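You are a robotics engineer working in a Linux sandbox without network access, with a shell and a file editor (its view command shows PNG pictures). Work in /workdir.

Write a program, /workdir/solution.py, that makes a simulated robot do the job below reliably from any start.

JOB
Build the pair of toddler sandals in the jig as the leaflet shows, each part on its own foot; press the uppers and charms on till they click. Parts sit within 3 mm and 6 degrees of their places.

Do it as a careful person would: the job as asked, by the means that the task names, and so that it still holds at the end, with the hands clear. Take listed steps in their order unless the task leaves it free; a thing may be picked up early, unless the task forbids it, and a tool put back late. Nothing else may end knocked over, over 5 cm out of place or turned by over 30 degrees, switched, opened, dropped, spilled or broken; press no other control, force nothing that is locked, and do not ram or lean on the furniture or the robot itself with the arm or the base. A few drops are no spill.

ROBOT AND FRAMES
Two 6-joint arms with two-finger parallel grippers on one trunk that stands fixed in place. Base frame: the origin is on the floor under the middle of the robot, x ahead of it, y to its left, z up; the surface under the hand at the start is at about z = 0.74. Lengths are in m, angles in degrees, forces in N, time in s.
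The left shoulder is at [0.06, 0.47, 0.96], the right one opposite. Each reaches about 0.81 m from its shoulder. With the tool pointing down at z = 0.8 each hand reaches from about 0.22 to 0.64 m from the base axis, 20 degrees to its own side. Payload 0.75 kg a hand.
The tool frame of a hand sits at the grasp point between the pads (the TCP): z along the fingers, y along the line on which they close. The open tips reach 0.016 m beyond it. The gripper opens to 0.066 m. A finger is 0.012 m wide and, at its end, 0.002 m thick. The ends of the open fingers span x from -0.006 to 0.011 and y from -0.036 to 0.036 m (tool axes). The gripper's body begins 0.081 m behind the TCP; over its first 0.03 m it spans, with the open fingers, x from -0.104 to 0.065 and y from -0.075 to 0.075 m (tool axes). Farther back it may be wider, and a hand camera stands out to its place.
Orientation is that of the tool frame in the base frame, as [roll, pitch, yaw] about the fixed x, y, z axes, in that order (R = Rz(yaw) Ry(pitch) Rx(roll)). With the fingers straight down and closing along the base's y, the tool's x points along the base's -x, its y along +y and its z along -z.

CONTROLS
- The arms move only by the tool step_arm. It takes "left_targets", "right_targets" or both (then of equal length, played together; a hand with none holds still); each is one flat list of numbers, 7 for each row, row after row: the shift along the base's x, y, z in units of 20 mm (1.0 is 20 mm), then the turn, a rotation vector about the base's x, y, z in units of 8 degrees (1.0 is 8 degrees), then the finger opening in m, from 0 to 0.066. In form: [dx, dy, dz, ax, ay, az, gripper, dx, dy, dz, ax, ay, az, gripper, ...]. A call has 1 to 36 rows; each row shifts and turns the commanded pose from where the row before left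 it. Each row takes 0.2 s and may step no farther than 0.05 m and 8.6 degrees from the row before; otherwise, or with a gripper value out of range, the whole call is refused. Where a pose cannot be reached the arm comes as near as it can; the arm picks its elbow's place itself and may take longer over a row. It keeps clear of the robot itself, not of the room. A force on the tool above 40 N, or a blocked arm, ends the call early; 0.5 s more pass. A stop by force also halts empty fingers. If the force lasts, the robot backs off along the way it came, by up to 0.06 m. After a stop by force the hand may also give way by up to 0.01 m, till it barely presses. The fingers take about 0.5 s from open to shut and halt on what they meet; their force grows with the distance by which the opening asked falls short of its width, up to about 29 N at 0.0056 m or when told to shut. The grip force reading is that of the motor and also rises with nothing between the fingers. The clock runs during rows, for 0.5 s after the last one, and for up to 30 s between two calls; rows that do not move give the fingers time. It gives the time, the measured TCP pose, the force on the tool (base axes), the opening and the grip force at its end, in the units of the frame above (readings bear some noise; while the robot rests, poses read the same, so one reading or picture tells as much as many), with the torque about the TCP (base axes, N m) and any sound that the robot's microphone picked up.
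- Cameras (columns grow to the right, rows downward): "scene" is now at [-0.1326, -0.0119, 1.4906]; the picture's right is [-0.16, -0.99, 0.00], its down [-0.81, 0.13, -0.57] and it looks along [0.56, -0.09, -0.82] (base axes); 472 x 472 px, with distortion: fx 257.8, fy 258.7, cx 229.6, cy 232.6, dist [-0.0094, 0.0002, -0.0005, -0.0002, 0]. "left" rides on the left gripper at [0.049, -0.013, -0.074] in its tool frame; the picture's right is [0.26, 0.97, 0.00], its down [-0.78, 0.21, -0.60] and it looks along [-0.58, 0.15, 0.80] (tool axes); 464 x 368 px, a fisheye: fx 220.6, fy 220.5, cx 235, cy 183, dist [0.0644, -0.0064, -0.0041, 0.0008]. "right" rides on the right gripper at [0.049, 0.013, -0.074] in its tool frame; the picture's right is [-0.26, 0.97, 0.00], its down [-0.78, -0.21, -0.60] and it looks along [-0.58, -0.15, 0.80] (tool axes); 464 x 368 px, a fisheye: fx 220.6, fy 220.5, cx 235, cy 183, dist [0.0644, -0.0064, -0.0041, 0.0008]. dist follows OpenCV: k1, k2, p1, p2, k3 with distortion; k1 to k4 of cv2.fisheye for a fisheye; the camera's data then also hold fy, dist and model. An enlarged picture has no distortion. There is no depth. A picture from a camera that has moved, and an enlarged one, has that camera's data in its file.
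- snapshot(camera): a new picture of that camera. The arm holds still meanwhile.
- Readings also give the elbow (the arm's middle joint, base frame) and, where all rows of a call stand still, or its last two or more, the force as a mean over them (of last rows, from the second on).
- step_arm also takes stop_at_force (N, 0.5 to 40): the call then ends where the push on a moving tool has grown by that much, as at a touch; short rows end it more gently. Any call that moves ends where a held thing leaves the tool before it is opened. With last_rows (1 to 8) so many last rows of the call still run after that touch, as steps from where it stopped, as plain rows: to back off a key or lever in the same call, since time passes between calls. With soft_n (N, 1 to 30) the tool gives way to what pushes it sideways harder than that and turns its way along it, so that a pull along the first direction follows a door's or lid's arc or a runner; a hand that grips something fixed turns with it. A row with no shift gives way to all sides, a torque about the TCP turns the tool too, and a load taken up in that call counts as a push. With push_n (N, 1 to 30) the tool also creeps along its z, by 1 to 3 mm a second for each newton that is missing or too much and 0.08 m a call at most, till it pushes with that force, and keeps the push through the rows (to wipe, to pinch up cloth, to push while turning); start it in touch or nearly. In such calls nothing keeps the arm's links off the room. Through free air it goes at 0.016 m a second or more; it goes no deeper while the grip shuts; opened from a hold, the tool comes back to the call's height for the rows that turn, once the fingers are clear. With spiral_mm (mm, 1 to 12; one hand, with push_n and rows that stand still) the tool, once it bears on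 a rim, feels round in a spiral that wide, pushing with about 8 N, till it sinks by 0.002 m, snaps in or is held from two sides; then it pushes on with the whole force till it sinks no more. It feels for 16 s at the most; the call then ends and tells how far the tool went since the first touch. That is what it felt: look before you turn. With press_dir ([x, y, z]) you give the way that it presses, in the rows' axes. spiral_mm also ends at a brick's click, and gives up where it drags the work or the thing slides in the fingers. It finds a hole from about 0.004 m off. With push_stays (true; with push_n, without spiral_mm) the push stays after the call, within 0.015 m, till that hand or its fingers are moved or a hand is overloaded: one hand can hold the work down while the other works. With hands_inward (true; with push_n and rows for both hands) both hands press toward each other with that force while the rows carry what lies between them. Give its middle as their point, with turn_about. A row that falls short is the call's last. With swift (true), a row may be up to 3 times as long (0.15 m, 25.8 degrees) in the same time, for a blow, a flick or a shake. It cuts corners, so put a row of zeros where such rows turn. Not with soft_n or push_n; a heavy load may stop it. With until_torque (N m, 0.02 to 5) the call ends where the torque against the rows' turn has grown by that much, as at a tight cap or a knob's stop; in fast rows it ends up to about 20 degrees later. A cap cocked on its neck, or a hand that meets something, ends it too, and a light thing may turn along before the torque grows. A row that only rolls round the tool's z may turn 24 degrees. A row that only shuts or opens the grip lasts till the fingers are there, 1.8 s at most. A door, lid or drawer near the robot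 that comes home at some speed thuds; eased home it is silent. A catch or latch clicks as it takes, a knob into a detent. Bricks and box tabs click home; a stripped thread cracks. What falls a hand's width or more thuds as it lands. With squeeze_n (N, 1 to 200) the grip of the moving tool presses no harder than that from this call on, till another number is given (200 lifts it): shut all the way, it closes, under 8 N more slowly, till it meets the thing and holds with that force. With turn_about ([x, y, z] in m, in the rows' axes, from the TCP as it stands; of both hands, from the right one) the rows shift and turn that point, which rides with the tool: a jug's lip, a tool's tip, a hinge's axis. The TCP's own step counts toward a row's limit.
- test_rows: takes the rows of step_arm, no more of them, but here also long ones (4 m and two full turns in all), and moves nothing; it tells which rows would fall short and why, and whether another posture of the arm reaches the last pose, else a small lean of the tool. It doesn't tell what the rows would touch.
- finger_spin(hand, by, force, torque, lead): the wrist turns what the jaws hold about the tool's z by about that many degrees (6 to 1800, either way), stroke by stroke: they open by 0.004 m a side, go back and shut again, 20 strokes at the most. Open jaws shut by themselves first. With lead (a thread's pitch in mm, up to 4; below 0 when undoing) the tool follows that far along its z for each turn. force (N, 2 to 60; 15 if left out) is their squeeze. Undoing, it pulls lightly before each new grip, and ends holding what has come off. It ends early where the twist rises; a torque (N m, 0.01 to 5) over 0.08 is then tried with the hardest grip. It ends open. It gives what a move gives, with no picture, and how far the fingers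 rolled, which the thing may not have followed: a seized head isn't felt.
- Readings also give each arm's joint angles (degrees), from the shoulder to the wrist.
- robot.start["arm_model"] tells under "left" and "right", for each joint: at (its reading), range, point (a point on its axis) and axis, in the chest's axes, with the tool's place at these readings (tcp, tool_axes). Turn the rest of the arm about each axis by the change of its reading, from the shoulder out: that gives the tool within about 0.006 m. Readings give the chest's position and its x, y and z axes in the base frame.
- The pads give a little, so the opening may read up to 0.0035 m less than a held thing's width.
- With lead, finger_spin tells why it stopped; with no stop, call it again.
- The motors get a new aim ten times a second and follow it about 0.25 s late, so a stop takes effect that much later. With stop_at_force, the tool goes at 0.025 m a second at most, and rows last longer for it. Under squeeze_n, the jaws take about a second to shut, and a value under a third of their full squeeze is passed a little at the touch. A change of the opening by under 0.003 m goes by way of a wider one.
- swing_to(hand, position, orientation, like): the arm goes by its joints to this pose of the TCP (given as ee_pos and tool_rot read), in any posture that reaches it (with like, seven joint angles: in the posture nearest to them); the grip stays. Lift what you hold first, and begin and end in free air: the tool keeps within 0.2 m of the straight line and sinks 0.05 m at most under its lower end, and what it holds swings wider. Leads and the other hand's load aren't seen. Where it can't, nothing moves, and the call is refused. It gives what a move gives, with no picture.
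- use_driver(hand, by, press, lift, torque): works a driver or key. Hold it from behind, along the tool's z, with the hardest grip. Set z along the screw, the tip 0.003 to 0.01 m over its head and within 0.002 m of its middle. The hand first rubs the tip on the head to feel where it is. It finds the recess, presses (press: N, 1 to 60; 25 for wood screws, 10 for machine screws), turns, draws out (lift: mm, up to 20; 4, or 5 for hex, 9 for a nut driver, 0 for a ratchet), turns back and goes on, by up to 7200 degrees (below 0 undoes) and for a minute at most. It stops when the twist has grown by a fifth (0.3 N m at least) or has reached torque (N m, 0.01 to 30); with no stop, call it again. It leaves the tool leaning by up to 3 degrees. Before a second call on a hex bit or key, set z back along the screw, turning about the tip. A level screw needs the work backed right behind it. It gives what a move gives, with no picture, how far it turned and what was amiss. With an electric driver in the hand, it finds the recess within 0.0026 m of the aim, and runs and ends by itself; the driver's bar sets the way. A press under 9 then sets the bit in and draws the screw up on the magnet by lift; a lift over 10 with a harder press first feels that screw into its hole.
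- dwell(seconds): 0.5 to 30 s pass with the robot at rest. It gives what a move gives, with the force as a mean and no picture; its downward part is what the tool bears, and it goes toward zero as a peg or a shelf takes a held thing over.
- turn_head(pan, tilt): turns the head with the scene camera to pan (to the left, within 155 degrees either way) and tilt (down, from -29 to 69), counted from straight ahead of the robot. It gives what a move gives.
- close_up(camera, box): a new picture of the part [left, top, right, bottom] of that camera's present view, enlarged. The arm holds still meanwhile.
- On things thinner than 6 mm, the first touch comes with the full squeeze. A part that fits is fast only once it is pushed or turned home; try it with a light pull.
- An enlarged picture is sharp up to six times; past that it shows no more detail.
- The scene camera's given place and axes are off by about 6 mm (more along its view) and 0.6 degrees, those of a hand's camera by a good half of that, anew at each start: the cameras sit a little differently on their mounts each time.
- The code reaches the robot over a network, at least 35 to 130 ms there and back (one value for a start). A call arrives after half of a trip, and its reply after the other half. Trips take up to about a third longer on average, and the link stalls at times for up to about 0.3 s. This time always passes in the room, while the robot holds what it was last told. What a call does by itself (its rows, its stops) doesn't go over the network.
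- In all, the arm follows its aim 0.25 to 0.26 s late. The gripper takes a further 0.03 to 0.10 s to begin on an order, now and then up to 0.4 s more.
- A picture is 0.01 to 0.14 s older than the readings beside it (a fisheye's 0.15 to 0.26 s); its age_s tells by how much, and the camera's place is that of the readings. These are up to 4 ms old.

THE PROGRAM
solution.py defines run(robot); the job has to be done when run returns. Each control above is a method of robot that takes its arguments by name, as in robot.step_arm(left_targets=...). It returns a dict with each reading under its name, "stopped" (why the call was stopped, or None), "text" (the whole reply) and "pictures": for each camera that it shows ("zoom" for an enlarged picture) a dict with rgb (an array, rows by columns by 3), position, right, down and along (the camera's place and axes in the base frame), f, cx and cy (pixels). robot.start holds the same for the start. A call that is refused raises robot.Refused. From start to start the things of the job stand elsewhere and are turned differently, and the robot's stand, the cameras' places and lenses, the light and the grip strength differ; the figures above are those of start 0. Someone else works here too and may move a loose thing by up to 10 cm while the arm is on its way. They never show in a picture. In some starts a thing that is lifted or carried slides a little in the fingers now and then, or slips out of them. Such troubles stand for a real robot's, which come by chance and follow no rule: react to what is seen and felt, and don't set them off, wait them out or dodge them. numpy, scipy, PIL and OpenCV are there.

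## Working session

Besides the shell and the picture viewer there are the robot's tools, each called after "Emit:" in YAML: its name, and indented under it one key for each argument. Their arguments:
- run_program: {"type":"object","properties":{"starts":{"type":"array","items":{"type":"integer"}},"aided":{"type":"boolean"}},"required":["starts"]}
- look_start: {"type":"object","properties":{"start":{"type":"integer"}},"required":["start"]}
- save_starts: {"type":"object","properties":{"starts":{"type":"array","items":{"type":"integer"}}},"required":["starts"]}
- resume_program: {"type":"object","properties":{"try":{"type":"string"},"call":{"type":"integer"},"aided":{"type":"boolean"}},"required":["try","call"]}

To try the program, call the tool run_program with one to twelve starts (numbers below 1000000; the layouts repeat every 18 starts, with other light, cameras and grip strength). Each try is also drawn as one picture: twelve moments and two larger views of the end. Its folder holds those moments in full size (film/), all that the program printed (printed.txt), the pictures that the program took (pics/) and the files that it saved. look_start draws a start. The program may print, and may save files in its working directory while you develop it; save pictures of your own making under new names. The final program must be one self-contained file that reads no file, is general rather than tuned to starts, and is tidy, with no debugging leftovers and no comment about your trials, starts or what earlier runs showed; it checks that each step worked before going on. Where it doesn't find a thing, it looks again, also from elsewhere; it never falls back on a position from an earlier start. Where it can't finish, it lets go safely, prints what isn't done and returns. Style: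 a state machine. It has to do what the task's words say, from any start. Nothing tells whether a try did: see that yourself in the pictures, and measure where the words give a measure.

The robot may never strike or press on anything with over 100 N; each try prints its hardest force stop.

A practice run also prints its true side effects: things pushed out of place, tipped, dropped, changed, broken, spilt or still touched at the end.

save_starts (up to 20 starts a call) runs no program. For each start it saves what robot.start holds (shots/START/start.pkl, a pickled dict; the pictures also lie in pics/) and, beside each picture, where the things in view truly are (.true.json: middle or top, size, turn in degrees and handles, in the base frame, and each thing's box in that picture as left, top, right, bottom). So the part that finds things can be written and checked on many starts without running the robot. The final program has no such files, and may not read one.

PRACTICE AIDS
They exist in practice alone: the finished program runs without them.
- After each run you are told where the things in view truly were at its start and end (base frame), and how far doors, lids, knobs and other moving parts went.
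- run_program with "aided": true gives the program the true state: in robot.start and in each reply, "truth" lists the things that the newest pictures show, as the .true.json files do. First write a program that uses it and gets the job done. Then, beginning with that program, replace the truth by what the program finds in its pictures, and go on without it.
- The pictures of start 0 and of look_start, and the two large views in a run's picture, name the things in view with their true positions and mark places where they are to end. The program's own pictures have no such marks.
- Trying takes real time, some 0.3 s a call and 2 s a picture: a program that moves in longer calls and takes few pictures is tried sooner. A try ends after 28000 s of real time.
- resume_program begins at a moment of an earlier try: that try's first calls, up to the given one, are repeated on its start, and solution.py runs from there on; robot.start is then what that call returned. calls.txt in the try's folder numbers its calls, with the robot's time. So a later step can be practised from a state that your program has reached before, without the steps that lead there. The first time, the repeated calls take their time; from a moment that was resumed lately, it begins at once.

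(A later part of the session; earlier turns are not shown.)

```bash
cd /workdir && sed -n 305,335p src/90_job.py; cat dev/harness.py | head -150; cat dev/exp_drop.py dev/exp_a.py
```

```text
        return self.scout

    def scout(self):
        """Looks from close by for a part that may have fallen over, or onto something."""
        bench, part = self.bench, self.part
        if not self.spots:
            return self.choose
        self.log('SCOUT', part.name, self.spots[0], len(self.spots))  #LOG
        if not self.peek(self.spots.pop(0)):
            return self.scout
        arm, radius = self.arm, part.mesh.radius
        view, eye = self.look(arm)
        for point in bench.traces(view, eye, part):
            picture = view if part.kind in SOLES else arm.zoom(view, eye, point, 1.7 * radius + 0.015)
            if part.kind in CUSHIONS and part.faults < 12 and self.found_in_hole(picture, eye, point):
                return self.inspect if self.peek(self.part.middle()) else self.choose
            others = bench.screens(point, 2 * radius + 0.04) + [arm.fingers()]
            body = identify(picture, eye, *part.shape, point, 0.01 + 0.7 * radius, others, Terrain(bench))
            self.log_scout(picture, eye, point, body)  #LOG
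            if body and body.score > 0.7:
                part.T, part.askew, part.fallen, part.examined = body.T, body.askew, True, False
                return self.choose
        return self.scout

    def found_in_hole(self, picture, eye, point):
        """Tells whether the lost cushion has fallen into its own hole, or into that of its twin, whose place it then takes."""
        part = self.part
        for twin in self.bench.parts:
            seat = self.bench.seat(twin) if twin.kind == part.kind and twin.state == 'loose' else None
            if seat is not None and np.linalg.norm((point - seat[:3, 3])[:2]) < 0.04 and overlap(picture, eye, part.kind, seat)[0] > 0.6:
                part.T, part.fallen = twin.T, twin.fallen
import pickle, glob, os, sys, traceback
np.set_printoptions(precision=2,suppress=True,linewidth=220)
MOVES=[]
cv2.setNumThreads(1)
TNAME={'instep strap':'strap'}
def _kind(name):
    if name.endswith('cushion'): return name,None
    if 'charm' in name: return next((c for c in CHARMS if c in name),name),None
    if name.split()[0] not in ('left','right'): return name,None
    k=name.split(' ',1)[1]; return TNAME.get(k,k),name[0].upper()
class Spy:
    def __init__(s,robot): s._r=robot; s.calls=0; s.start=robot.start; s.Refused=robot.Refused; s.time=robot.start['time']; s.truth=None; s.keys=set(robot.start); s.trail=[]
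    def __getattr__(s,name):
        f=getattr(s._r,name)
        def g(**k):
            s.calls+=1; r=f(**k); s.time=r.get('time',s.time)
            if r.get('truth') is not None and r.get('pictures'): s.truth=r['truth']
            new={k for k in set(r)-s.keys if 'times' not in k and 'joints allow' not in k and 'mean' not in k and k!='taken'}
            if new: print('NEW KEYS',{n:str(r[n])[:100] for n in new}); s.keys|=new
            for l in r.get('text','').split('\n'):
                if any(w in l for w in ('click','sound','heard','thud','slip')): print(f'   [{s.calls}] TEXT',l[:200])
            if r.get('stopped'): print(f'   [{s.calls}] STOP',r['stopped'])
            return r
        return g
class DevJob(Job):
    nlook=0
    def log(s,*a): print(f'[{s.spy.calls} {s.spy.time:.0f}s {time.time()-s.t0:.0f}r]',*a,flush=True)
    def off(s,D):
        d=untwist(D); return np.r_[d[:3]/MM,np.degrees(d[3:])]
    def true_of(s,p,T):
        tr=s.spy.truth
        if not tr: return None
        if isinstance(tr,dict): tr=tr.get('things',tr)
        c=[t for t in tr if _kind(t['name'])[0]==p.kind and _kind(t['name'])[1] in (None,p.foot)]
        if not c: return None
        m=apply(T,p.mesh.middle); return min(c,key=lambda t:np.linalg.norm(np.array(t['centre'])-m))
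    def vs_truth(s,p,T):
        t=s.true_of(p,T)
        if t is None: return ''
        m=apply(T,p.mesh.middle)
        return f"true-est {(np.array(t['centre'])-m)/MM} yaw {wrap(t['yaw']-yaw_of(T),KINDS[p.kind][1]):.1f} tilt {t['tilt']}"
    def log_look(s,arm,pictures,expected,eye,bodies,subject,blur):
        msg=f"look#{s.nlook} {arm.hand} blur {blur:.1f} d {s.off(inverse(expected[0])@eye)} "+' '.join(f"{p.foot}{p.kind[:4]}:{b.support:.2f}/{b.seen}" for p,b in bodies.items() if b.seen>10 and p is not subject)
        if subject in bodies:
            b=bodies[subject]
            if b.carried: msg+=f"\n      held {b.support:.2f}/{b.seen} moved {s.off(inverse(arm.hold)@b.T)} {s.vs_truth(subject,eye@b.T)}"
            else: msg+=f"\n      focus {b.support:.2f}/{b.seen} moved {s.off(inverse(subject.T)@b.T)} {s.vs_truth(subject,b.T)}"
        s.log(msg)
        D=dict(pics=[{k:v for k,v in p.__dict__.items() if k not in('rgb','_maps')} for p in pictures],expected=expected,eye=eye,q=arm.q,hand=arm.hand,width=arm.width,truth=s.spy.truth,
               parts=[(p.kind,p.foot,p.shape,p.state,p.T,b.T,b.doubt) for p,b in bodies.items() if not b.carried],focus=subject and not arm.held and (subject.kind,subject.foot),
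               held=arm.held and (arm.held.shape,arm.hold,bodies[arm.held].T,bodies[arm.held].doubt),calls=s.spy.calls)
        os.makedirs('looks',exist_ok=True); pickle.dump(D,open(f'looks/{s.nlook:03d}.pkl','wb')); s.nlook+=1
    def log_scout(s,picture,eye,point,body):
        s.log('scouted',point,body and (round(body.score,2),round(body.support,2),body.askew,round(tilt_of(body.T)),body.middle()),body and s.vs_truth(s.part,body.T))
        os.makedirs('scouts',exist_ok=True); s.nscout+=1
        pickle.dump(dict(pic={k:v for k,v in picture.__dict__.items() if k not in('rgb','_maps')},eye=eye,point=point,T=body and body.T,shape=s.part.shape,width=s.arm.width,truth=s.spy.truth,known=[(p.kind,p.foot,p.state,p.T) for p in s.bench.known()],table=s.bench.table,leaflet=s.bench.leaflet),open(f'scouts/{s.nscout:03d}.pkl','wb'))
    nscout=0
    PLAIN=(np.ndarray,int,float,str,bool,type(None),np.floating,np.integer,np.bool_)
    def dump(s):
        pl=lambda o:{k:v for k,v in o.__dict__.items() if isinstance(v,s.PLAIN)}
        b=s.bench
        D=dict(time=s.spy.time,calls=s.spy.calls,job={k:v for k,v in pl(s).items() if k!='t0'},bench=pl(b),view={k:v for k,v in b.view.__dict__.items() if k!='_maps'},parts=[pl(p) for p in [b.jig]+b.parts],arms=[pl(a) for a in s.arms],
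               pos=[a.reply[a.hand+'_ee_pos'] for a in s.arms],arm=s.arm and s.arm.hand)
        os.makedirs('states',exist_ok=True); pickle.dump(D,open(f'states/{s.spy.calls:04d}.pkl','wb')); pickle.dump(MOVES,open('moves.pkl','wb'))
    def restore(s,start):
        best=None
        for f in sorted(glob.glob('/workdir/runs/*/states/*.pkl'),key=os.path.getmtime)[::-1][:400]:
            D=pickle.load(open(f,'rb'))
            e=abs(D['time']-start['time'])/1000+min(np.linalg.norm(np.subtract(p,start[h+'_ee_pos'])) for p,h in zip(D['pos'],SIDES) if h==(D['arm'] or 'left'))
            if best is None or e<best[0]-1e-9: best=(e,f,D)
        e,f,D=best; print('RESTORE',f,e); b=s.bench
        s.__dict__.update(D['job']); b.__dict__.update(D['bench']); b.view=Picture.__new__(Picture); b.view.__dict__.update(D['view'],_maps={})
        b.jig.__dict__.update(D['parts'][0])
        for d in D['parts'][1:]: b.part(d['kind'],d['foot']).__dict__.update(d)
        if int(f.split('/')[3][:3])<=20:
            for p in b.parts:
                if p.T is not None and p.kind=='toe cap': p.T=p.T@pose(np.array([-0.3*(1 if p.foot=='L' else -1),-2.4,0])*MM)
        for a,d in zip(s.arms,D['arms']): a.__dict__.update(d); a.take(start)
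        s.ear.holding=len(b.fastened())
        s.spy.calls=D['calls']; s.arm=next((a for a in s.arms if a.hand==D['arm']),None)
    def choose(s):
        s.dump()
        if STOP_AFTER and s.bench.part(*STOP_AFTER).state=='placed': return s.finish
        if ORDER: s.bench.parts=sorted(s.bench.parts,key=lambda p:ORDER(p,s))
        if s.spy.time>LIMIT or s.mishaps>5: print('HARD STOP'); return None
        return Job.choose(s)
LIMIT=2300; STOP_AFTER=None; ORDER=None
def run(robot):
    spy=Spy(robot)
    if robot.start['time']>0.5: spy.start=dict(robot.start,pictures=pickle.load(open('/workdir/shots/0/start.pkl','rb'))['pictures'])
    job=DevJob(spy); job.spy=spy; job.t0=time.time()
    out=sys.stdout; sys.stdout=open('log.txt','w',buffering=1)
    try:
        if robot.start['time']>0.5:
            job.restore(robot.start); job.prepare=job.choose
        job.run()
    except Exception: traceback.print_exc(file=sys.stdout); traceback.print_exc(file=out,limit=-3)
    sys.stdout=out; print(open('log.txt').read().strip().split('\n')[-1][:300])
    pickle.dump(MOVES,open('moves.pkl','wb'))
_seat=Bench.seat
def nominal(b,part):
    keep={p:p.T for p in b.parts}
    for p in b.parts:
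        if p.state!='placed' and p is not part and p.foot==part.foot and (STEPS+tuple(CHARMS)).index(p.kind)<(STEPS+tuple(CHARMS)).index(part.kind): p.T=_seat(b,p)
    T=_seat(b,part)
    for p in b.parts: p.T=keep[p]
    return T
def drive(s,state,stop,limit):
    t0=s.spy.time
    while state and not stop(state):
        if s.spy.time>t0+limit and not any(a.held for a in s.arms): s.log('TEST TIMEOUT'); return None
        try: state=state()
        except (Mishap,s.robot.Refused) as m: print('stopped:',m); state=s.recover
    return state
def first(s,part):
    s.bench.parts=sorted(s.bench.parts,key=lambda p:(p is not part,(STEPS+tuple(CHARMS)).index(p.kind)))
def put(s,kind,foot):
    part=s.bench.part(kind,foot); first(s,part)
    drive(s,s.choose,lambda st:st==s.choose and part.state=='placed',400); return part
def twists(s,part,combos):
    global TWIST_FORCE
    sign=1
    for opening,force in combos:
        TWISTING[part.kind],TWIST_FORCE=opening,force; s.part=part
        seat=s.bench.seat_near(part,part.T); t=s.true_of(part,seat); y0=wrap(t['yaw']-yaw_of(seat),180) if t else 0
        a=-14*(np.sign(y0) or 1)
        part.T,s.nudge=seat,seat@flat(0,0,0,a)@inverse(seat)
        drive(s,s.tamp,lambda st:st==s.inspect,100); s.look(s.arm,part,close=True); part.T=seat
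        t=s.true_of(part,seat); y1=wrap(t['yaw']-yaw_of(seat),180) if t else np.nan
        s.log('TWIST',part.kind,opening,force,'asked',a,'from %.1f to %.1f share %.2f'%(y0,y1,(y1-y0)/a))
def topple(s,kind,foot,swing,height,where=None,axis='y'):
    part=s.bench.part(kind,foot); first(s,part); s.log('TEST',part.name,swing,height,where)
    if drive(s,s.choose,lambda st:st==s.carry,200) is None: return
    arm,b=s.arm,s.bench; ter=Terrain(b)
    spots=resting_places(b,ter,b.part('heel cup','L'))[:,:3,3] if where is None else [b.jig.T[:3,3]*(1,1,0)+(where[0],where[1],TABLE+0.025)]
    options=[]
    for xy in np.unique(np.round(spots,2),axis=0):
        room=min(np.linalg.norm((p.middle()-xy)[:2])-p.mesh.radius for p in b.known())
        for yaw in range(0,360,30):
          for sg in (1,-1):
            R=turn('z',yaw)@inverse(arm.hold)[:3,:3]@turn(axis,sg*swing)@arm.hold[:3,:3]
            tool=lying(part.mesh,xy,R,xy[2]+height)@inverse(arm.hold); c=strain(arm.side,tool)
            if np.isfinite(c) and abs(xy[1])<0.45 and xy[0]>0.3: options.append((c-20*min(room,0.08),tool))
    for _,tool in sorted(options,key=lambda o:o[0]):
        if ter.body_room(arm.side,tool)>0.015 and arm.reaches(tool): break
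    else: s.log('no drop pose'); tool=arm.tool()
    s.travel(arm,above(tool,0.03)); arm.line(tool); arm.grip(WIDEST); arm.held=None
    part.state,part.fallen,part.T,part.last_seen='loose',True,None,tool[:3,3]; arm.rise(HOVER); s.look(arm)
    t=s.true_of(part,tool); s.log('DROPPED',part.name,t and (t['centre'],t['tilt']))
    st=drive(s,s.search,lambda st:st==s.carry and len(s.leg.route[0])==5 or st==s.finish or part.state=='placed',350)
    s.log('RESULT',part.name,st and st.__name__,part.T is not None and s.vs_truth(part,part.T))
    if st==s.carry:
        s.look(s.arm); s.log('   held as',s.vs_truth(part,s.arm.tool()@s.arm.hold))
        s.leg=Leg(s.leg.arm,s.leg.grasp,s.leg.wide,s.leg.wide,part.T,False); s.leg.route=['back']
        drive(s,s.carry,lambda st:st==s.choose,100)
    elif part.T is None: part.state='placed'
def _c(s):
    if hasattr(s,'begun'): s.dump(); return Job.choose(s)
    s.begun=True; SCRIPT(s); return s.finish
DevJob.choose=_c
def SCRIPT(s):
    b=s.bench; foot='R' if b.part('outsole','R').T[0,3]<0.62 else 'L'; other='LR'[foot=='L']
    for k in ('outsole','midsole'): put(s,k,foot)
    twists(s,put(s,'ball cushion',foot),[(0.018,10),(0.018,5),(0.014,10),(0.021,10),(0.018,16)])
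    twists(s,put(s,'heel cushion',foot),[(0.014,10),(0.014,5),(0.017,10)])
    Bench.seat=nominal
    topple(s,'heel cup','L',70,0.03)
    topple(s,'toe cap','R',70,0.03)
    topple(s,'strap','L',60,0.03)
    topple(s,'flower','R',65,0.05)
```

```bash
cd /workdir && grep -n "TEST\|DROPPED\|RESULT\|CHOOSE\|gripped\|set down\|STOP\|TEXT\|scouted\|INSPECT\|stopped\|held " runs/026_start17/log.txt | sed -n '/TEST/,$p' | cut -c1-260 | head -90
```

```text
200:[302 564s 643r] TEST left heel cup 70 0.03 None
201:[302 564s 644r] CHOOSE left heel cup [('right', 22, 0.4, [0.35, -0.1], 49), ('right', 22, 0.4, [0.39, -0.02], 49), ('left', 30, 0.4, [0.39, -0.02], 49), ('left', 30, 0.4, [0.51, 0.04], 49)]
209:[309 583s 658r] gripped 0.0489 0.0492 32.8
211:[315 596s 671r] DROPPED left heel cup ([0.338, -0.196, 0.752], 153)
230:[334 610s 696r] scouted [ 0.33 -0.18  0.76] (np.float64(0.7), np.float64(0.62), np.True_, 154, array([ 0.33, -0.2 ,  0.76])) true-est [ 4.46  3.09 -3.25] yaw -1.3 tilt 153
233:[337 614s 701r] scouted [ 0.33 -0.18  0.76] (np.float64(0.67), np.float64(0.62), np.True_, 153, array([ 0.33, -0.2 ,  0.75])) true-est [ 4.66  3.63 -2.99] yaw -0.6 tilt 153
236:[340 618s 706r] scouted [ 0.36 -0.19  0.76] (np.float64(0.39), np.float64(0.32), np.True_, 159, array([ 0.33, -0.2 ,  0.75])) true-est [3.4  5.56 2.15] yaw 7.2 tilt 153
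255:[359 632s 729r] scouted [ 0.33 -0.18  0.76] (np.float64(0.71), np.float64(0.63), np.True_, 154, array([ 0.33, -0.2 ,  0.76])) true-est [ 4.51  3.07 -3.23] yaw -1.1 tilt 153
256:[359 632s 730r] CHOOSE left heel cup ['righting', 'right', 154, 70, array([ 0.36, -0.17]), np.float64(0.0), np.float64(0.04869238935285587)]
265:[367 649s 744r] gripped 0.0491 0.0487 32.9
267:      held 0.97/147 moved [ 0.58 -1.66  0.38 -0.73  1.27 -3.8 ] true-est [ 4.37  3.47 -0.56] yaw 3.4 tilt 69
268:[372 661s 759r] set down [-0.08 -0.83  0.91] [-0.2 -0.4 -0.6]
270:   [374] TEXT heard: thud
274:[376 664s 765r] INSPECT left heel cup loose [0. 0. 0. 0. 0. 0.] 0.0 False 0
435:[504 949s 1026r] TEST TIMEOUT
436:[504 949s 1026r] RESULT left heel cup None False
437:[504 949s 1026r] TEST right toe cap 70 0.03 None
```

```bash
cd /workdir && for r in 16 0; do echo == $r; grep -n "TEST\|DROPPED\|RESULT\|CHOOSE\|gripped\|set down\|STOP\|TEXT\|scouted\|INSPECT\|stopped" runs/026_start$r/log.txt | sed -n '/TEST right toe/,$p' | cut -c1-230 | head -40; done; cat src/30_shapes.py | head -130
```

```text
== 16
344:[440 788s 877r] TEST right toe cap 70 0.03 None
345:[440 788s 878r] CHOOSE right toe cap [('left', 12, 1.9, [0.33, 0.3], 61), ('left', 12, 1.9, [0.39, 0.09], 61), ('right', 30, 1.9, [0.39, 0.09], 61), ('right', 30, 1.2, [0.52, -0.21], 61)]
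353:[447 807s 892r] gripped 0.0605 0.0611 33.0
355:[453 820s 907r] DROPPED right toe cap ([0.373, 0.385, 0.749], 137)
374:[464 831s 922r] scouted [0.38 0.4  0.76] (np.float64(0.69), np.float64(0.48), np.True_, 138, array([0.38, 0.4 , 0.75])) true-est [ -5.32 -10.19   1.45] yaw -24.8 tilt 137
377:[467 836s 928r] scouted [0.38 0.4  0.76] (np.float64(0.72), np.float64(0.51), np.True_, 138, array([0.38, 0.39, 0.75])) true-est [-5.46 -9.89  0.21] yaw -28.1 tilt 137
378:[467 836s 929r] CHOOSE right toe cap ['righting', 'left', 138, 90, array([0.28, 0.25]), np.float64(0.0), np.float64(0.0007098681371353818)]
387:[474 852s 942r] gripped 0.003 0.0007 33.1
406:[487 865s 959r] scouted [0.38 0.4  0.76] (np.float64(0.7), np.float64(0.49), np.True_, 138, array([0.38, 0.4 , 0.75])) true-est [ -4.61 -10.19   1.45] yaw -23.6 tilt 137
407:[487 865s 960r] CHOOSE right toe cap ['righting', 'left', 138, 90, array([0.32, 0.22]), np.float64(0.0), np.float64(0.0019660451272942026)]
416:[495 884s 973r] gripped 0.0 0.002 25.6
435:[508 897s 991r] scouted [0.38 0.4  0.76] (np.float64(0.7), np.float64(0.49), np.True_, 138, array([0.38, 0.39, 0.75])) true-est [-4.81 -9.85  1.48] yaw -24.9 tilt 137
436:[508 897s 992r] CHOOSE right toe cap ['righting', 'left', 138, 90, array([0.57, 0.42]), np.float64(0.0), np.float64(0.0018887743346169827)]
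445:[515 915s 1007r] gripped 0.0 0.0019 25.4
464:[528 929s 1030r] scouted [0.38 0.4  0.76] (np.float64(0.71), np.float64(0.5), np.True_, 137, array([0.38, 0.39, 0.75])) true-est [-4.7  -9.91  1.55] yaw -24.0 tilt 137
465:[528 929s 1031r] CHOOSE right toe cap ['righting', 'left', 137, 90, array([0.32, 0.22]), np.float64(0.0), np.float64(0.0019591781229167937)]
474:[536 947s 1049r] gripped 0.0 0.002 25.9
493:[549 962s 1071r] scouted [0.38 0.4  0.76] (np.float64(0.7), np.float64(0.49), np.True_, 137, array([0.38, 0.4 , 0.75])) true-est [ -4.44 -10.16   1.51] yaw -23.5 tilt 137
496:[552 966s 1079r] scouted [0.38 0.4  0.76] (np.float64(0.7), np.float64(0.49), np.True_, 138, array([0.38, 0.4 , 0.75])) true-est [ -4.39 -10.09   1.69] yaw -24.4 tilt 137
513:[573 1022s 1138r] scouted [0.38 0.41 0.76] (np.float64(0.51), np.float64(0.39), np.True_, 138, array([0.37, 0.4 , 0.75])) true-est [ -0.88 -15.53   1.47] yaw -9.4 tilt 137
516:[576 1028s 1147r] scouted [0.37 0.4  0.76] (np.float64(0.77), np.float64(0.6), np.True_, 139, array([0.38, 0.39, 0.75])) true-est [-4.71 -9.91 -0.33] yaw -25.9 tilt 137
517:[576 1028s 1148r] CHOOSE right toe cap ['righting', 'left', 139, 83, array([0.32, 0.24]), np.float64(0.0), np.float64(0.00652921367976456)]
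526:[583 1046s 1163r] gripped 0.0 0.0065 25.6
545:[596 1059s 1183r] scouted [0.39 0.4  0.76] (np.float64(0.68), np.float64(0.47), np.True_, 142, array([0.38, 0.4 , 0.75])) true-est [-4.78 -9.06  2.22] yaw 14.3 tilt 142
548:[599 1064s 1191r] scouted [0.39 0.4  0.76] (np.float64(0.67), np.float64(0.46), np.True_, 142, array([0.38, 0.4 , 0.75])) true-est [-4.78 -9.18  2.08] yaw 14.7 tilt 142
565:[620 1118s 1247r] scouted [0.38 0.42 0.76] (np.float64(0.61), np.float64(0.5), np.True_, 142, array([0.38, 0.4 , 0.75])) true-est [-4.25 -8.25 -1.34] yaw 22.7 tilt 142
568:[623 1126s 1258r] scouted [0.38 0.4  0.76] (np.float64(0.72), np.float64(0.53), np.True_, 144, array([0.39, 0.4 , 0.75])) true-est [ -6.15 -10.19   1.89] yaw 16.5 tilt 142
569:[623 1126s 1258r] CHOOSE right toe cap ['righting', 'left', 144, 78, array([0.34, 0.2 ]), np.float64(0.0), np.float64(0.007886363291402406)]
578:[631 1144s 1277r] gripped 0.0 0.0079 26.0
597:[644 1158s 1301r] scouted [0.38 0.4  0.76] (np.float64(0.7), np.float64(0.48), np.True_, 137, array([0.38, 0.4 , 0.75])) true-est [ -4.78 -10.25   1.29] yaw -23.8 tilt 137
600:[647 1163s 1307r] scouted [0.38 0.4  0.76] (np.float64(0.7), np.float64(0.48), np.True_, 137, array([0.38, 0.4 , 0.75])) true-est [ -4.69 -10.4    1.11] yaw -23.6 tilt 137
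603:[650 1172s 1314r] TEST TIMEOUT
604:[650 1172s 1314r] RESULT right toe cap None False
605:[650 1172s 1314r] TEST left strap 60 0.03 None
== 0
245:[342 617s 728r] TEST right toe cap 70 0.03 None
246:[342 617s 730r] CHOOSE right toe cap [('left', 0, 2.4, [0.28, 0.22], 61), ('left', 0, 2.4, [0.27, -0.02], 61), ('right', 22, 1.7, [0.27, -0.02], 61), ('right', 22, 0.5, [0.52, -0.17], 61)]
255:[351 641s 748r] gripped 0.0607 0.0611 29.0
257:[357 655s 766r] DROPPED right toe cap ([0.552, 0.215, 0.75], 141)
276:[369 667s 785r] scouted [0.56 0.21 0.76] (np.float64(0.64), np.float64(0.43), np.True_, 140, array([0.56, 0.21, 0.75])) true-est [-8.09  3.05  2.63] yaw 9.8 tilt 141
279:[372 671s 791r] scouted [0.56 0.21 0.76] (np.float64(0.64), np.float64(0.43), np.True_, 140, array([0.56, 0.21, 0.75])) true-est [-8.32  3.09  2.52] yaw 10.2 tilt 141
282:[375 675s 797r] scouted [0.57 0.21 0.76] (np.float64(0.58), np.float64(0.38), np.True_, 141, array([0.56, 0.21, 0.75])) true-est [-8.06  3.32  2.76] yaw 11.7 tilt 141
301:[387 688s 815r] scouted [0.56 0.21 0.76] (np.float64(0.64), np.float64(0.43), np.True_, 140, array([0.56, 0.21, 0.75])) true-est [-8.22  3.11  2.17] yaw 10.1 tilt 141
304:[390 693s 821r] scouted [0.56 0.21 0.76] (np.float64(0.64), np.float64(0.43), np.True_, 140, array([0.56, 0.21, 0.75])) true-est [-8.35  3.01  2.19] yaw 9.7 tilt 141
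307:[393 698s 828r] scouted [0.57 0.21 0.76] (np.float64(0.58), np.float64(0.38), np.True_, 140, array([0.56, 0.21, 0.75])) true-est [-7.91  3.45  2.69] yaw 12.1 tilt 141
326:[405 710s 846r] scouted [0.56 0.21 0.76] (np.float64(0.65), np.float64(0.44), np.True_, 140, array([0.56, 0.21, 0.75])) true-est [-8.39  3.04  2.17] yaw 9.9 tilt 141
329:[408 715s 852r] scouted [0.56 0.21 0.76] (np.float64(0.64), np.float64(0.43), np.True_, 140, array([0.56, 0.21, 0.75])) true-est [-8.2   3.27  2.06] yaw 10.4 tilt 141
332:[411 720s 858r] scouted [0.56 0.21 0.76] (np.float64(0.58), np.float64(0.38), np.True_, 140, array([0.56, 0.21, 0.75])) true-est [-7.92  3.23  2.49] yaw 12.8 tilt 141
351:[423 732s 875r] scouted [0.56 0.21 0.76] (np.float64(0.63), np.float64(0.42), np.True_, 140, array([0.56, 0.21, 0.75])) true-est [-8.21  3.06  2.17] yaw 10.6 tilt 141
354:[426 737s 881r] scouted [0.56 0.21 0.76] (np.float64(0.64), np.float64(0.43), np.True_, 141, array([0.56, 0.21, 0.75])) true-est [-8.24  3.14  2.26] yaw 9.8 tilt 141
357:[429 742s 887r] scouted [0.57 0.21 0.76] (np.float64(0.61), np.float64(0.41), np.True_, 141, array([0.56, 0.21, 0.75])) true-est [-8.12  3.24  2.33] yaw 11.1 tilt 141
372:[448 792s 928r] scouted [0.55 0.21 0.76] (np.float64(1.03), np.float64(0.9), np.True_, 141, array([0.56, 0.21, 0.75])) true-est [-7.03  2.86  0.9 ] yaw 10.5 tilt 141
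373:[448 792s 929r] CHOOSE right toe cap ['righting', 'left', 141, 95, array([0.35, 0.17]), np.float64(0.0), np.float64(0.002436747466248723)]
382:[456 809s 943r] gripped 0.0 0.0024 22.4
401:[469 823s 961r] scouted [0.56 0.22 0.76] (np.float64(0.66), np.float64(0.46), np.True_, 137, array([0.56, 0.22, 0.75])) true-est [-8.38  1.79  1.1 ] yaw -23.9 tilt 137
404:[472 828s 968r] scouted [0.56 0.22 0.76] (np.float64(0.65), np.float64(0.45), np.True_, 138, array([0.56, 0.22, 0.75])) true-est [-8.47  1.78  1.  ] yaw -23.8 tilt 137
407:[475 832s 974r] scouted [0.56 0.22 0.76] (np.float64(0.64), np.float64(0.44), np.True_, 137, array([0.56, 0.22, 0.75])) true-est [-8.43  2.08  1.16] yaw -23.8 tilt 137
422:[494 883s 1023r] scouted [0.55 0.21 0.76] (np.float64(1.03), np.float64(0.86), np.True_, 137, array([0.56, 0.22, 0.75])) true-est [-8.07  2.07  0.42] yaw -23.3 tilt 137
423:[494 883s 1024r] CHOOSE right toe cap ['righting', 'left', 137, 74, array([0.29, 0.24]), np.float64(0.0), np.float64(0.009606028725310922)]
432:[502 901s 1042r] gripped 0.0071 0.0096 28.7
435:stopped: the hand is empty
437:   [507] TEXT heard: thud
456:[519 923s 1078r] scouted [0.23 0.25 0.76] (np.float64(0.57), np.float64(0.36), np.True_, 142, array([0.22, 0.24, 0.75])) true-est [-9.16  5.26  3.55] yaw 11.0 tilt 142
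459:[522 928s 1086r] scouted [0.23 0.25 0.76] (np.float64(0.58), np.float64(0.37), np.True_, 142, array([0.22, 0.25, 0.75])) true-est [-9.13  4.93  2.94] yaw 12.5 tilt 142
462:[525 933s 1094r] scouted [0.24 0.25 0.76] (np.float64(0.53), np.float64(0.35), np.True_, 129, array([0.22, 0.25, 0.75])) true-est [-16.42   3.76  -1.98] yaw -176.0 tilt 142
473:[538 965s 1131r] scouted [0.23 0.25 0.76] (np.float64(0.55), np.float64(0.45), np.True_, 146, array([0.22, 0.25, 0.75])) true-est [-8.22 -1.68  1.41] yaw 7.6 tilt 142
486:[552 1006s 1167r] TEST TIMEOUT
487:[552 1006s 1167r] RESULT right toe cap None False
488:[552 1006s 1167r] TEST left strap 60 0.03 None


# ---------------------------------------------------------------- the parts' shapes
# All in mm for the left foot, in the axes of its sole: x to the right, y to the toe. The right foot is its mirror.

#PARAMS
THICK, ROUNDING = 8.0, 2.5  # of the flat parts, and of a cushion's edges
# each charm's colour, its number of lobes and the direction of the first one
CHARMS = {'clover': ('green', 4, 45), 'star': ('yellow', 5, 90), 'flower': ('pink', 6, 0), 'heart': ('red', 1, -90)}


def sole_outline(n=96):
    points = np.reshape(S['outline'], (-1, 2))
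    spline = CubicSpline(np.arange(len(points) + 1), np.r_[points, points[:1]], bc_type='periodic')
    return spline(np.linspace(0, len(points), n, endpoint=False))


def pegs():
    return np.reshape(S['pegs'], (3, 2, 2))


def level(z):
    return lambda xy, lift: ring(xy, z + lift)


def sole_mesh(kind, foot):
    mesh = Mesh()
    colour = {'outsole': 'brown', 'midsole': 'white', 'footbed': 'teal'}[kind]
    mesh.prism(sole_outline(), 0, THICK, colour, 'any' if kind == 'midsole' else None)
    mesh.letter(foot, S['sole letter ' + foot], level(THICK), 'black' if kind == 'midsole' else 'white', colour)
    peg, shoulder, tip, hole = S['peg']
    for centre in pegs().reshape(-1, 2):
        if kind == 'outsole':
            mesh.post(centre, [(peg, THICK), (peg, shoulder), (0.5, tip)], colour, n=8)
        else:
            mesh.sheet(oval(centre, hole, n=12), THICK + 0.05, 'any', drawn=True)
    if kind == 'midsole':
        for x, y, a, b in (S['ball hole'], S['heel hole']):
            mesh.sheet(oval((x, y), a, b, 32), THICK + 0.05, 'any', drawn=True)
    return mesh.finish(foot)


def cushion_mesh(kind):
    mesh = Mesh()
    colour = 'yellow' if kind == 'ball cushion' else 'purple'
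    profile = [(0.7, 0), (0, 0.7), (0, THICK - 0.7), (0.7, THICK + 0.1)]
    mesh.skin([ring(oval((0, 0), *(S[kind] - inset), n=40), z) for inset, z in profile], colour)
    mesh.sheet(oval((0, 0), *(S[kind] - 0.7), n=40), THICK + 0.1, colour)
    return mesh.finish()


def charm_outline(kind):
    """A charm as it is worn. The radii of a lobed one run from the middle of a lobe to the notch beside it."""
    _, lobes, first_lobe = CHARMS[kind]
    if kind == 'heart':
        t = np.linspace(2 * np.pi, 0, 48, endpoint=False)
        wide, tall, lift = S[kind]
        rise = 13 * np.cos(t) - 5 * np.cos(2 * t) - 2 * np.cos(3 * t) - np.cos(4 * t)
        return np.c_[wide * 16 * np.sin(t) ** 3, tall * rise + lift]
    period = np.r_[S[kind], S[kind][-2:0:-1]]
    angles = np.radians(first_lobe) + np.linspace(0, 2 * np.pi, len(period) * lobes, endpoint=False)
    return np.tile(period, lobes)[:, None] * np.c_[np.cos(angles), np.sin(angles)]


def charm_mesh(kind):
    mesh = Mesh()
    mesh.prism(charm_outline(kind), 0, THICK, CHARMS[kind][0])
    return mesh.finish()


def add_sockets(mesh, row, colour):
    radius, height = S['socket']
    for centre in pegs()[row]:
        mesh.post(centre, [(radius, 0), (radius, height)], colour, n=12)


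def arched_mesh(kind, foot):
    """A toe cap or strap: arches across the sole, lined and trimmed in cyan, with a stud on top."""
    colour, row = ('navy', 0) if kind == 'toe cap' else ('orange', 1)
    stations = np.reshape(S[kind], (-1, 4))
    ys = stations[:, 0]
    section = PchipInterpolator(ys, stations[:, 1:])
    power, wall, trim, front_trim = S[kind + ' shell']
    t = np.linspace(0, np.pi, 21)
    t = t - 0.35 * np.sin(2 * t)
    across, up = np.sign(np.cos(t)) * np.abs(np.cos(t)) ** (2 / power), np.abs(np.sin(t)) ** (2 / power)

    def arch(y, inset=0.0):
        left, right, height = section(y)
        half = (right - left) / 2 - inset
        return np.c_[(left + right) / 2 + half * across, np.full(len(t), y), max(height - inset, 0.1) * up]

    def on_top(xy, lift):
        left, right, height = section(xy[:, 1]).T
        u = np.abs(2 * xy[:, 0] - left - right) / (right - left)
        return ring(xy, height * (1 - u ** power) ** (1 / power) + lift)

    inner = np.r_[ys[0], ys[0] + trim, (ys[:-1] + ys[1:]) / 2, ys[1:-1], ys[-1] - front_trim, ys[-1]]
    inner = np.sort(inner)
    mesh = Mesh()
    outside = ['cyan'] + [colour] * (len(inner) - 3) + ['cyan']
    mesh.skin([arch(ys[0], wall)] + [arch(y) for y in inner] + [arch(y, wall) for y in ys[::-1]],
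              ['cyan'] + outside + ['cyan'] * len(ys), closed=False)
    add_sockets(mesh, row, colour)
    x, y, seat = S[kind + ' stud']
    disc, stud, shoulder, tip = S['stud']
    mesh.post((x, y), [(disc, seat - 4), (disc, seat)], colour, n=16)
    mesh.post((x, y), [(stud, seat), (stud, seat + shoulder), (stud / 2, seat + tip)], colour)
    for layout in S[kind + ' letters ' + foot].reshape(2, -1):
        mesh.letter(foot, layout, on_top, 'white', colour)
    return mesh.finish(foot, (x, y, 0))


def heel_cup_mesh(foot):
    """An upright wall round the heel."""
    table = np.reshape(S['heel cup'], (-1, 3))
    path = CubicSpline(np.arange(len(table)), table)(np.linspace(0, len(table) - 1, 2 * len(table) - 1))
    tangent = np.gradient(path[:, :2], axis=0)
    out = tangent[:, ::-1] * (1, -1) / np.linalg.norm(tangent, axis=1, keepdims=True)
    wall, trim, lean = S['heel cup shell']
    xy, top = path[:, :2], path[:, 2]
    high = xy + out * (lean * top / 40)[:, None]
    rings = [ring(xy, 0), ring(high, top - trim), ring(high, top), ring(high - wall * out, top), ring(xy - wall * out, 0)]
    mesh = Mesh()
    mesh.skin(rings, ['navy', 'cyan', 'cyan', 'cyan'], closed=False)
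    add_sockets(mesh, 2, 'navy')
    back = np.abs(xy[:, 0]) < 19

    def on_back(xz, lift):
        return np.c_[xz[:, 0], np.interp(xz[:, 0], xy[back, 0], xy[back, 1]) - lean * xz[:, 1] / 40 - 0.2 - lift, xz[:, 1]]
```

```bash
cd /workdir && sed -n 255,280p runs/026_start17/log.txt | cut -c1-250; sed -n 366,378p runs/026_start17/calls.txt | cut -c1-260; ls runs/026_start17/pics | sed -n 1,400p | awk -F_ '$1>=365 && $1<=380' | grep png
```

```text
[359 632s 729r] scouted [ 0.33 -0.18  0.76] (np.float64(0.71), np.float64(0.63), np.True_, 154, array([ 0.33, -0.2 ,  0.76])) true-est [ 4.51  3.07 -3.23] yaw -1.1 tilt 153
[359 632s 730r] CHOOSE left heel cup ['righting', 'right', 154, 70, array([ 0.36, -0.17]), np.float64(0.0), np.float64(0.04869238935285587)]
[361 637s 736r] examine left heel cup {'left heel cup': (np.float64(0.97), np.True_, 153)} [ 0.15 -0.62  2.2   0.43  0.38 -1.02]
[361 637s 736r] look#58 right blur 3.1 d [ 0.87 -0.03 -0.34  0.11 -0.03  0.11] Ljig:0.81/53 Rfoot:0.76/68 Ltoe :0.87/23 Rstra:0.69/36
      focus 0.80/126 moved [ 0.03  0.09  0.29 -0.13 -0.15 -0.1 ] true-est [ 5.46  1.72 -1.27] yaw 1.0 tilt 153
[363 642s 740r] look#59 right blur 2.1 d [-0.08  0.02  0.01  0.02 -0.04 -0.02] Ljig:0.69/36 Rfoot:0.79/67 Ltoe :1.00/18 Rstra:0.77/43
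      focus 0.90/173 moved [-0.21  2.45  0.99 -0.09 -0.13 -0.74] true-est [4.47 3.24 0.74] yaw 1.2 tilt 153
      settle [1.81 1.34]
      settle [0.65]
[366 648s 743r] at grasp [-0.52  0.38  0.08 -0.12 -0.14  0.18] [ 0.2  0.4 -1.5]
[367 649s 744r] gripped 0.0491 0.0487 32.9
[370 655s 753r] look#60 right blur 2.7 d [-0.17 -0.07  0.09  0.05 -0.01  0.02] Ljig:0.94/18 Rfoot:0.55/47 Ltoe :0.67/15
      held 0.97/147 moved [ 0.58 -1.66  0.38 -0.73  1.27 -3.8 ] true-est [ 4.37  3.47 -0.56] yaw 3.4 tilt 69
[372 661s 759r] set down [-0.08 -0.83  0.91] [-0.2 -0.4 -0.6]
NEW KEYS {'heard': 'thud'}
   [374] TEXT heard: thud
[376 664s 764r] examine left heel cup {'left heel cup': None} None
[376 664s 765r] look#61 right blur 2.2 d [-0.14  0.03 -0.05 -0.02 -0.01 -0.03] Rfoot:0.51/35 Ltoe :0.71/17
      focus 0.00/379 moved [0. 0. 0. 0. 0. 0.] true-est [ 510.    535.   -759.08] yaw 45.4 tilt 153
[376 664s 765r] INSPECT left heel cup loose [0. 0. 0. 0. 0. 0.] 0.0 False 0
      refresh right outsole 0.99 127 [-0.5 -0.1]
      refresh right midsole 1.0 203 [1.2 4.6]
      refresh right ball cushion 1.0 37 [ 0.3 -0.3]
      refresh right heel cushion 1.0 33 [-0.8  0.5]
      refresh left footbed 0.99 164 [0.1 0.1]
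      refresh right footbed 0.99 153 [ 0.6 -0.1]
366 647.7 s step_arm
367 649.1 s step_arm
368 651.7 s step_arm
369 655.4 s step_arm
370 655.9 s snapshot
371 658.6 s step_arm
372 660.8 s step_arm
373 661.7 s step_arm
374 664.0 s step_arm
375 664.6 s snapshot
376 664.7 s close_up
377 669.2 s step_arm
378 669.2 s close_up
365_zoom.png
366_zoom.png
367_zoom.png
368_zoom.png
369_zoom.png
370_zoom.png
371_zoom.png
372_zoom.png
373_zoom.png
374_zoom.png
375_zoom.png
376_zoom.png
377_zoom.png
379_right.png
380_zoom.png
```

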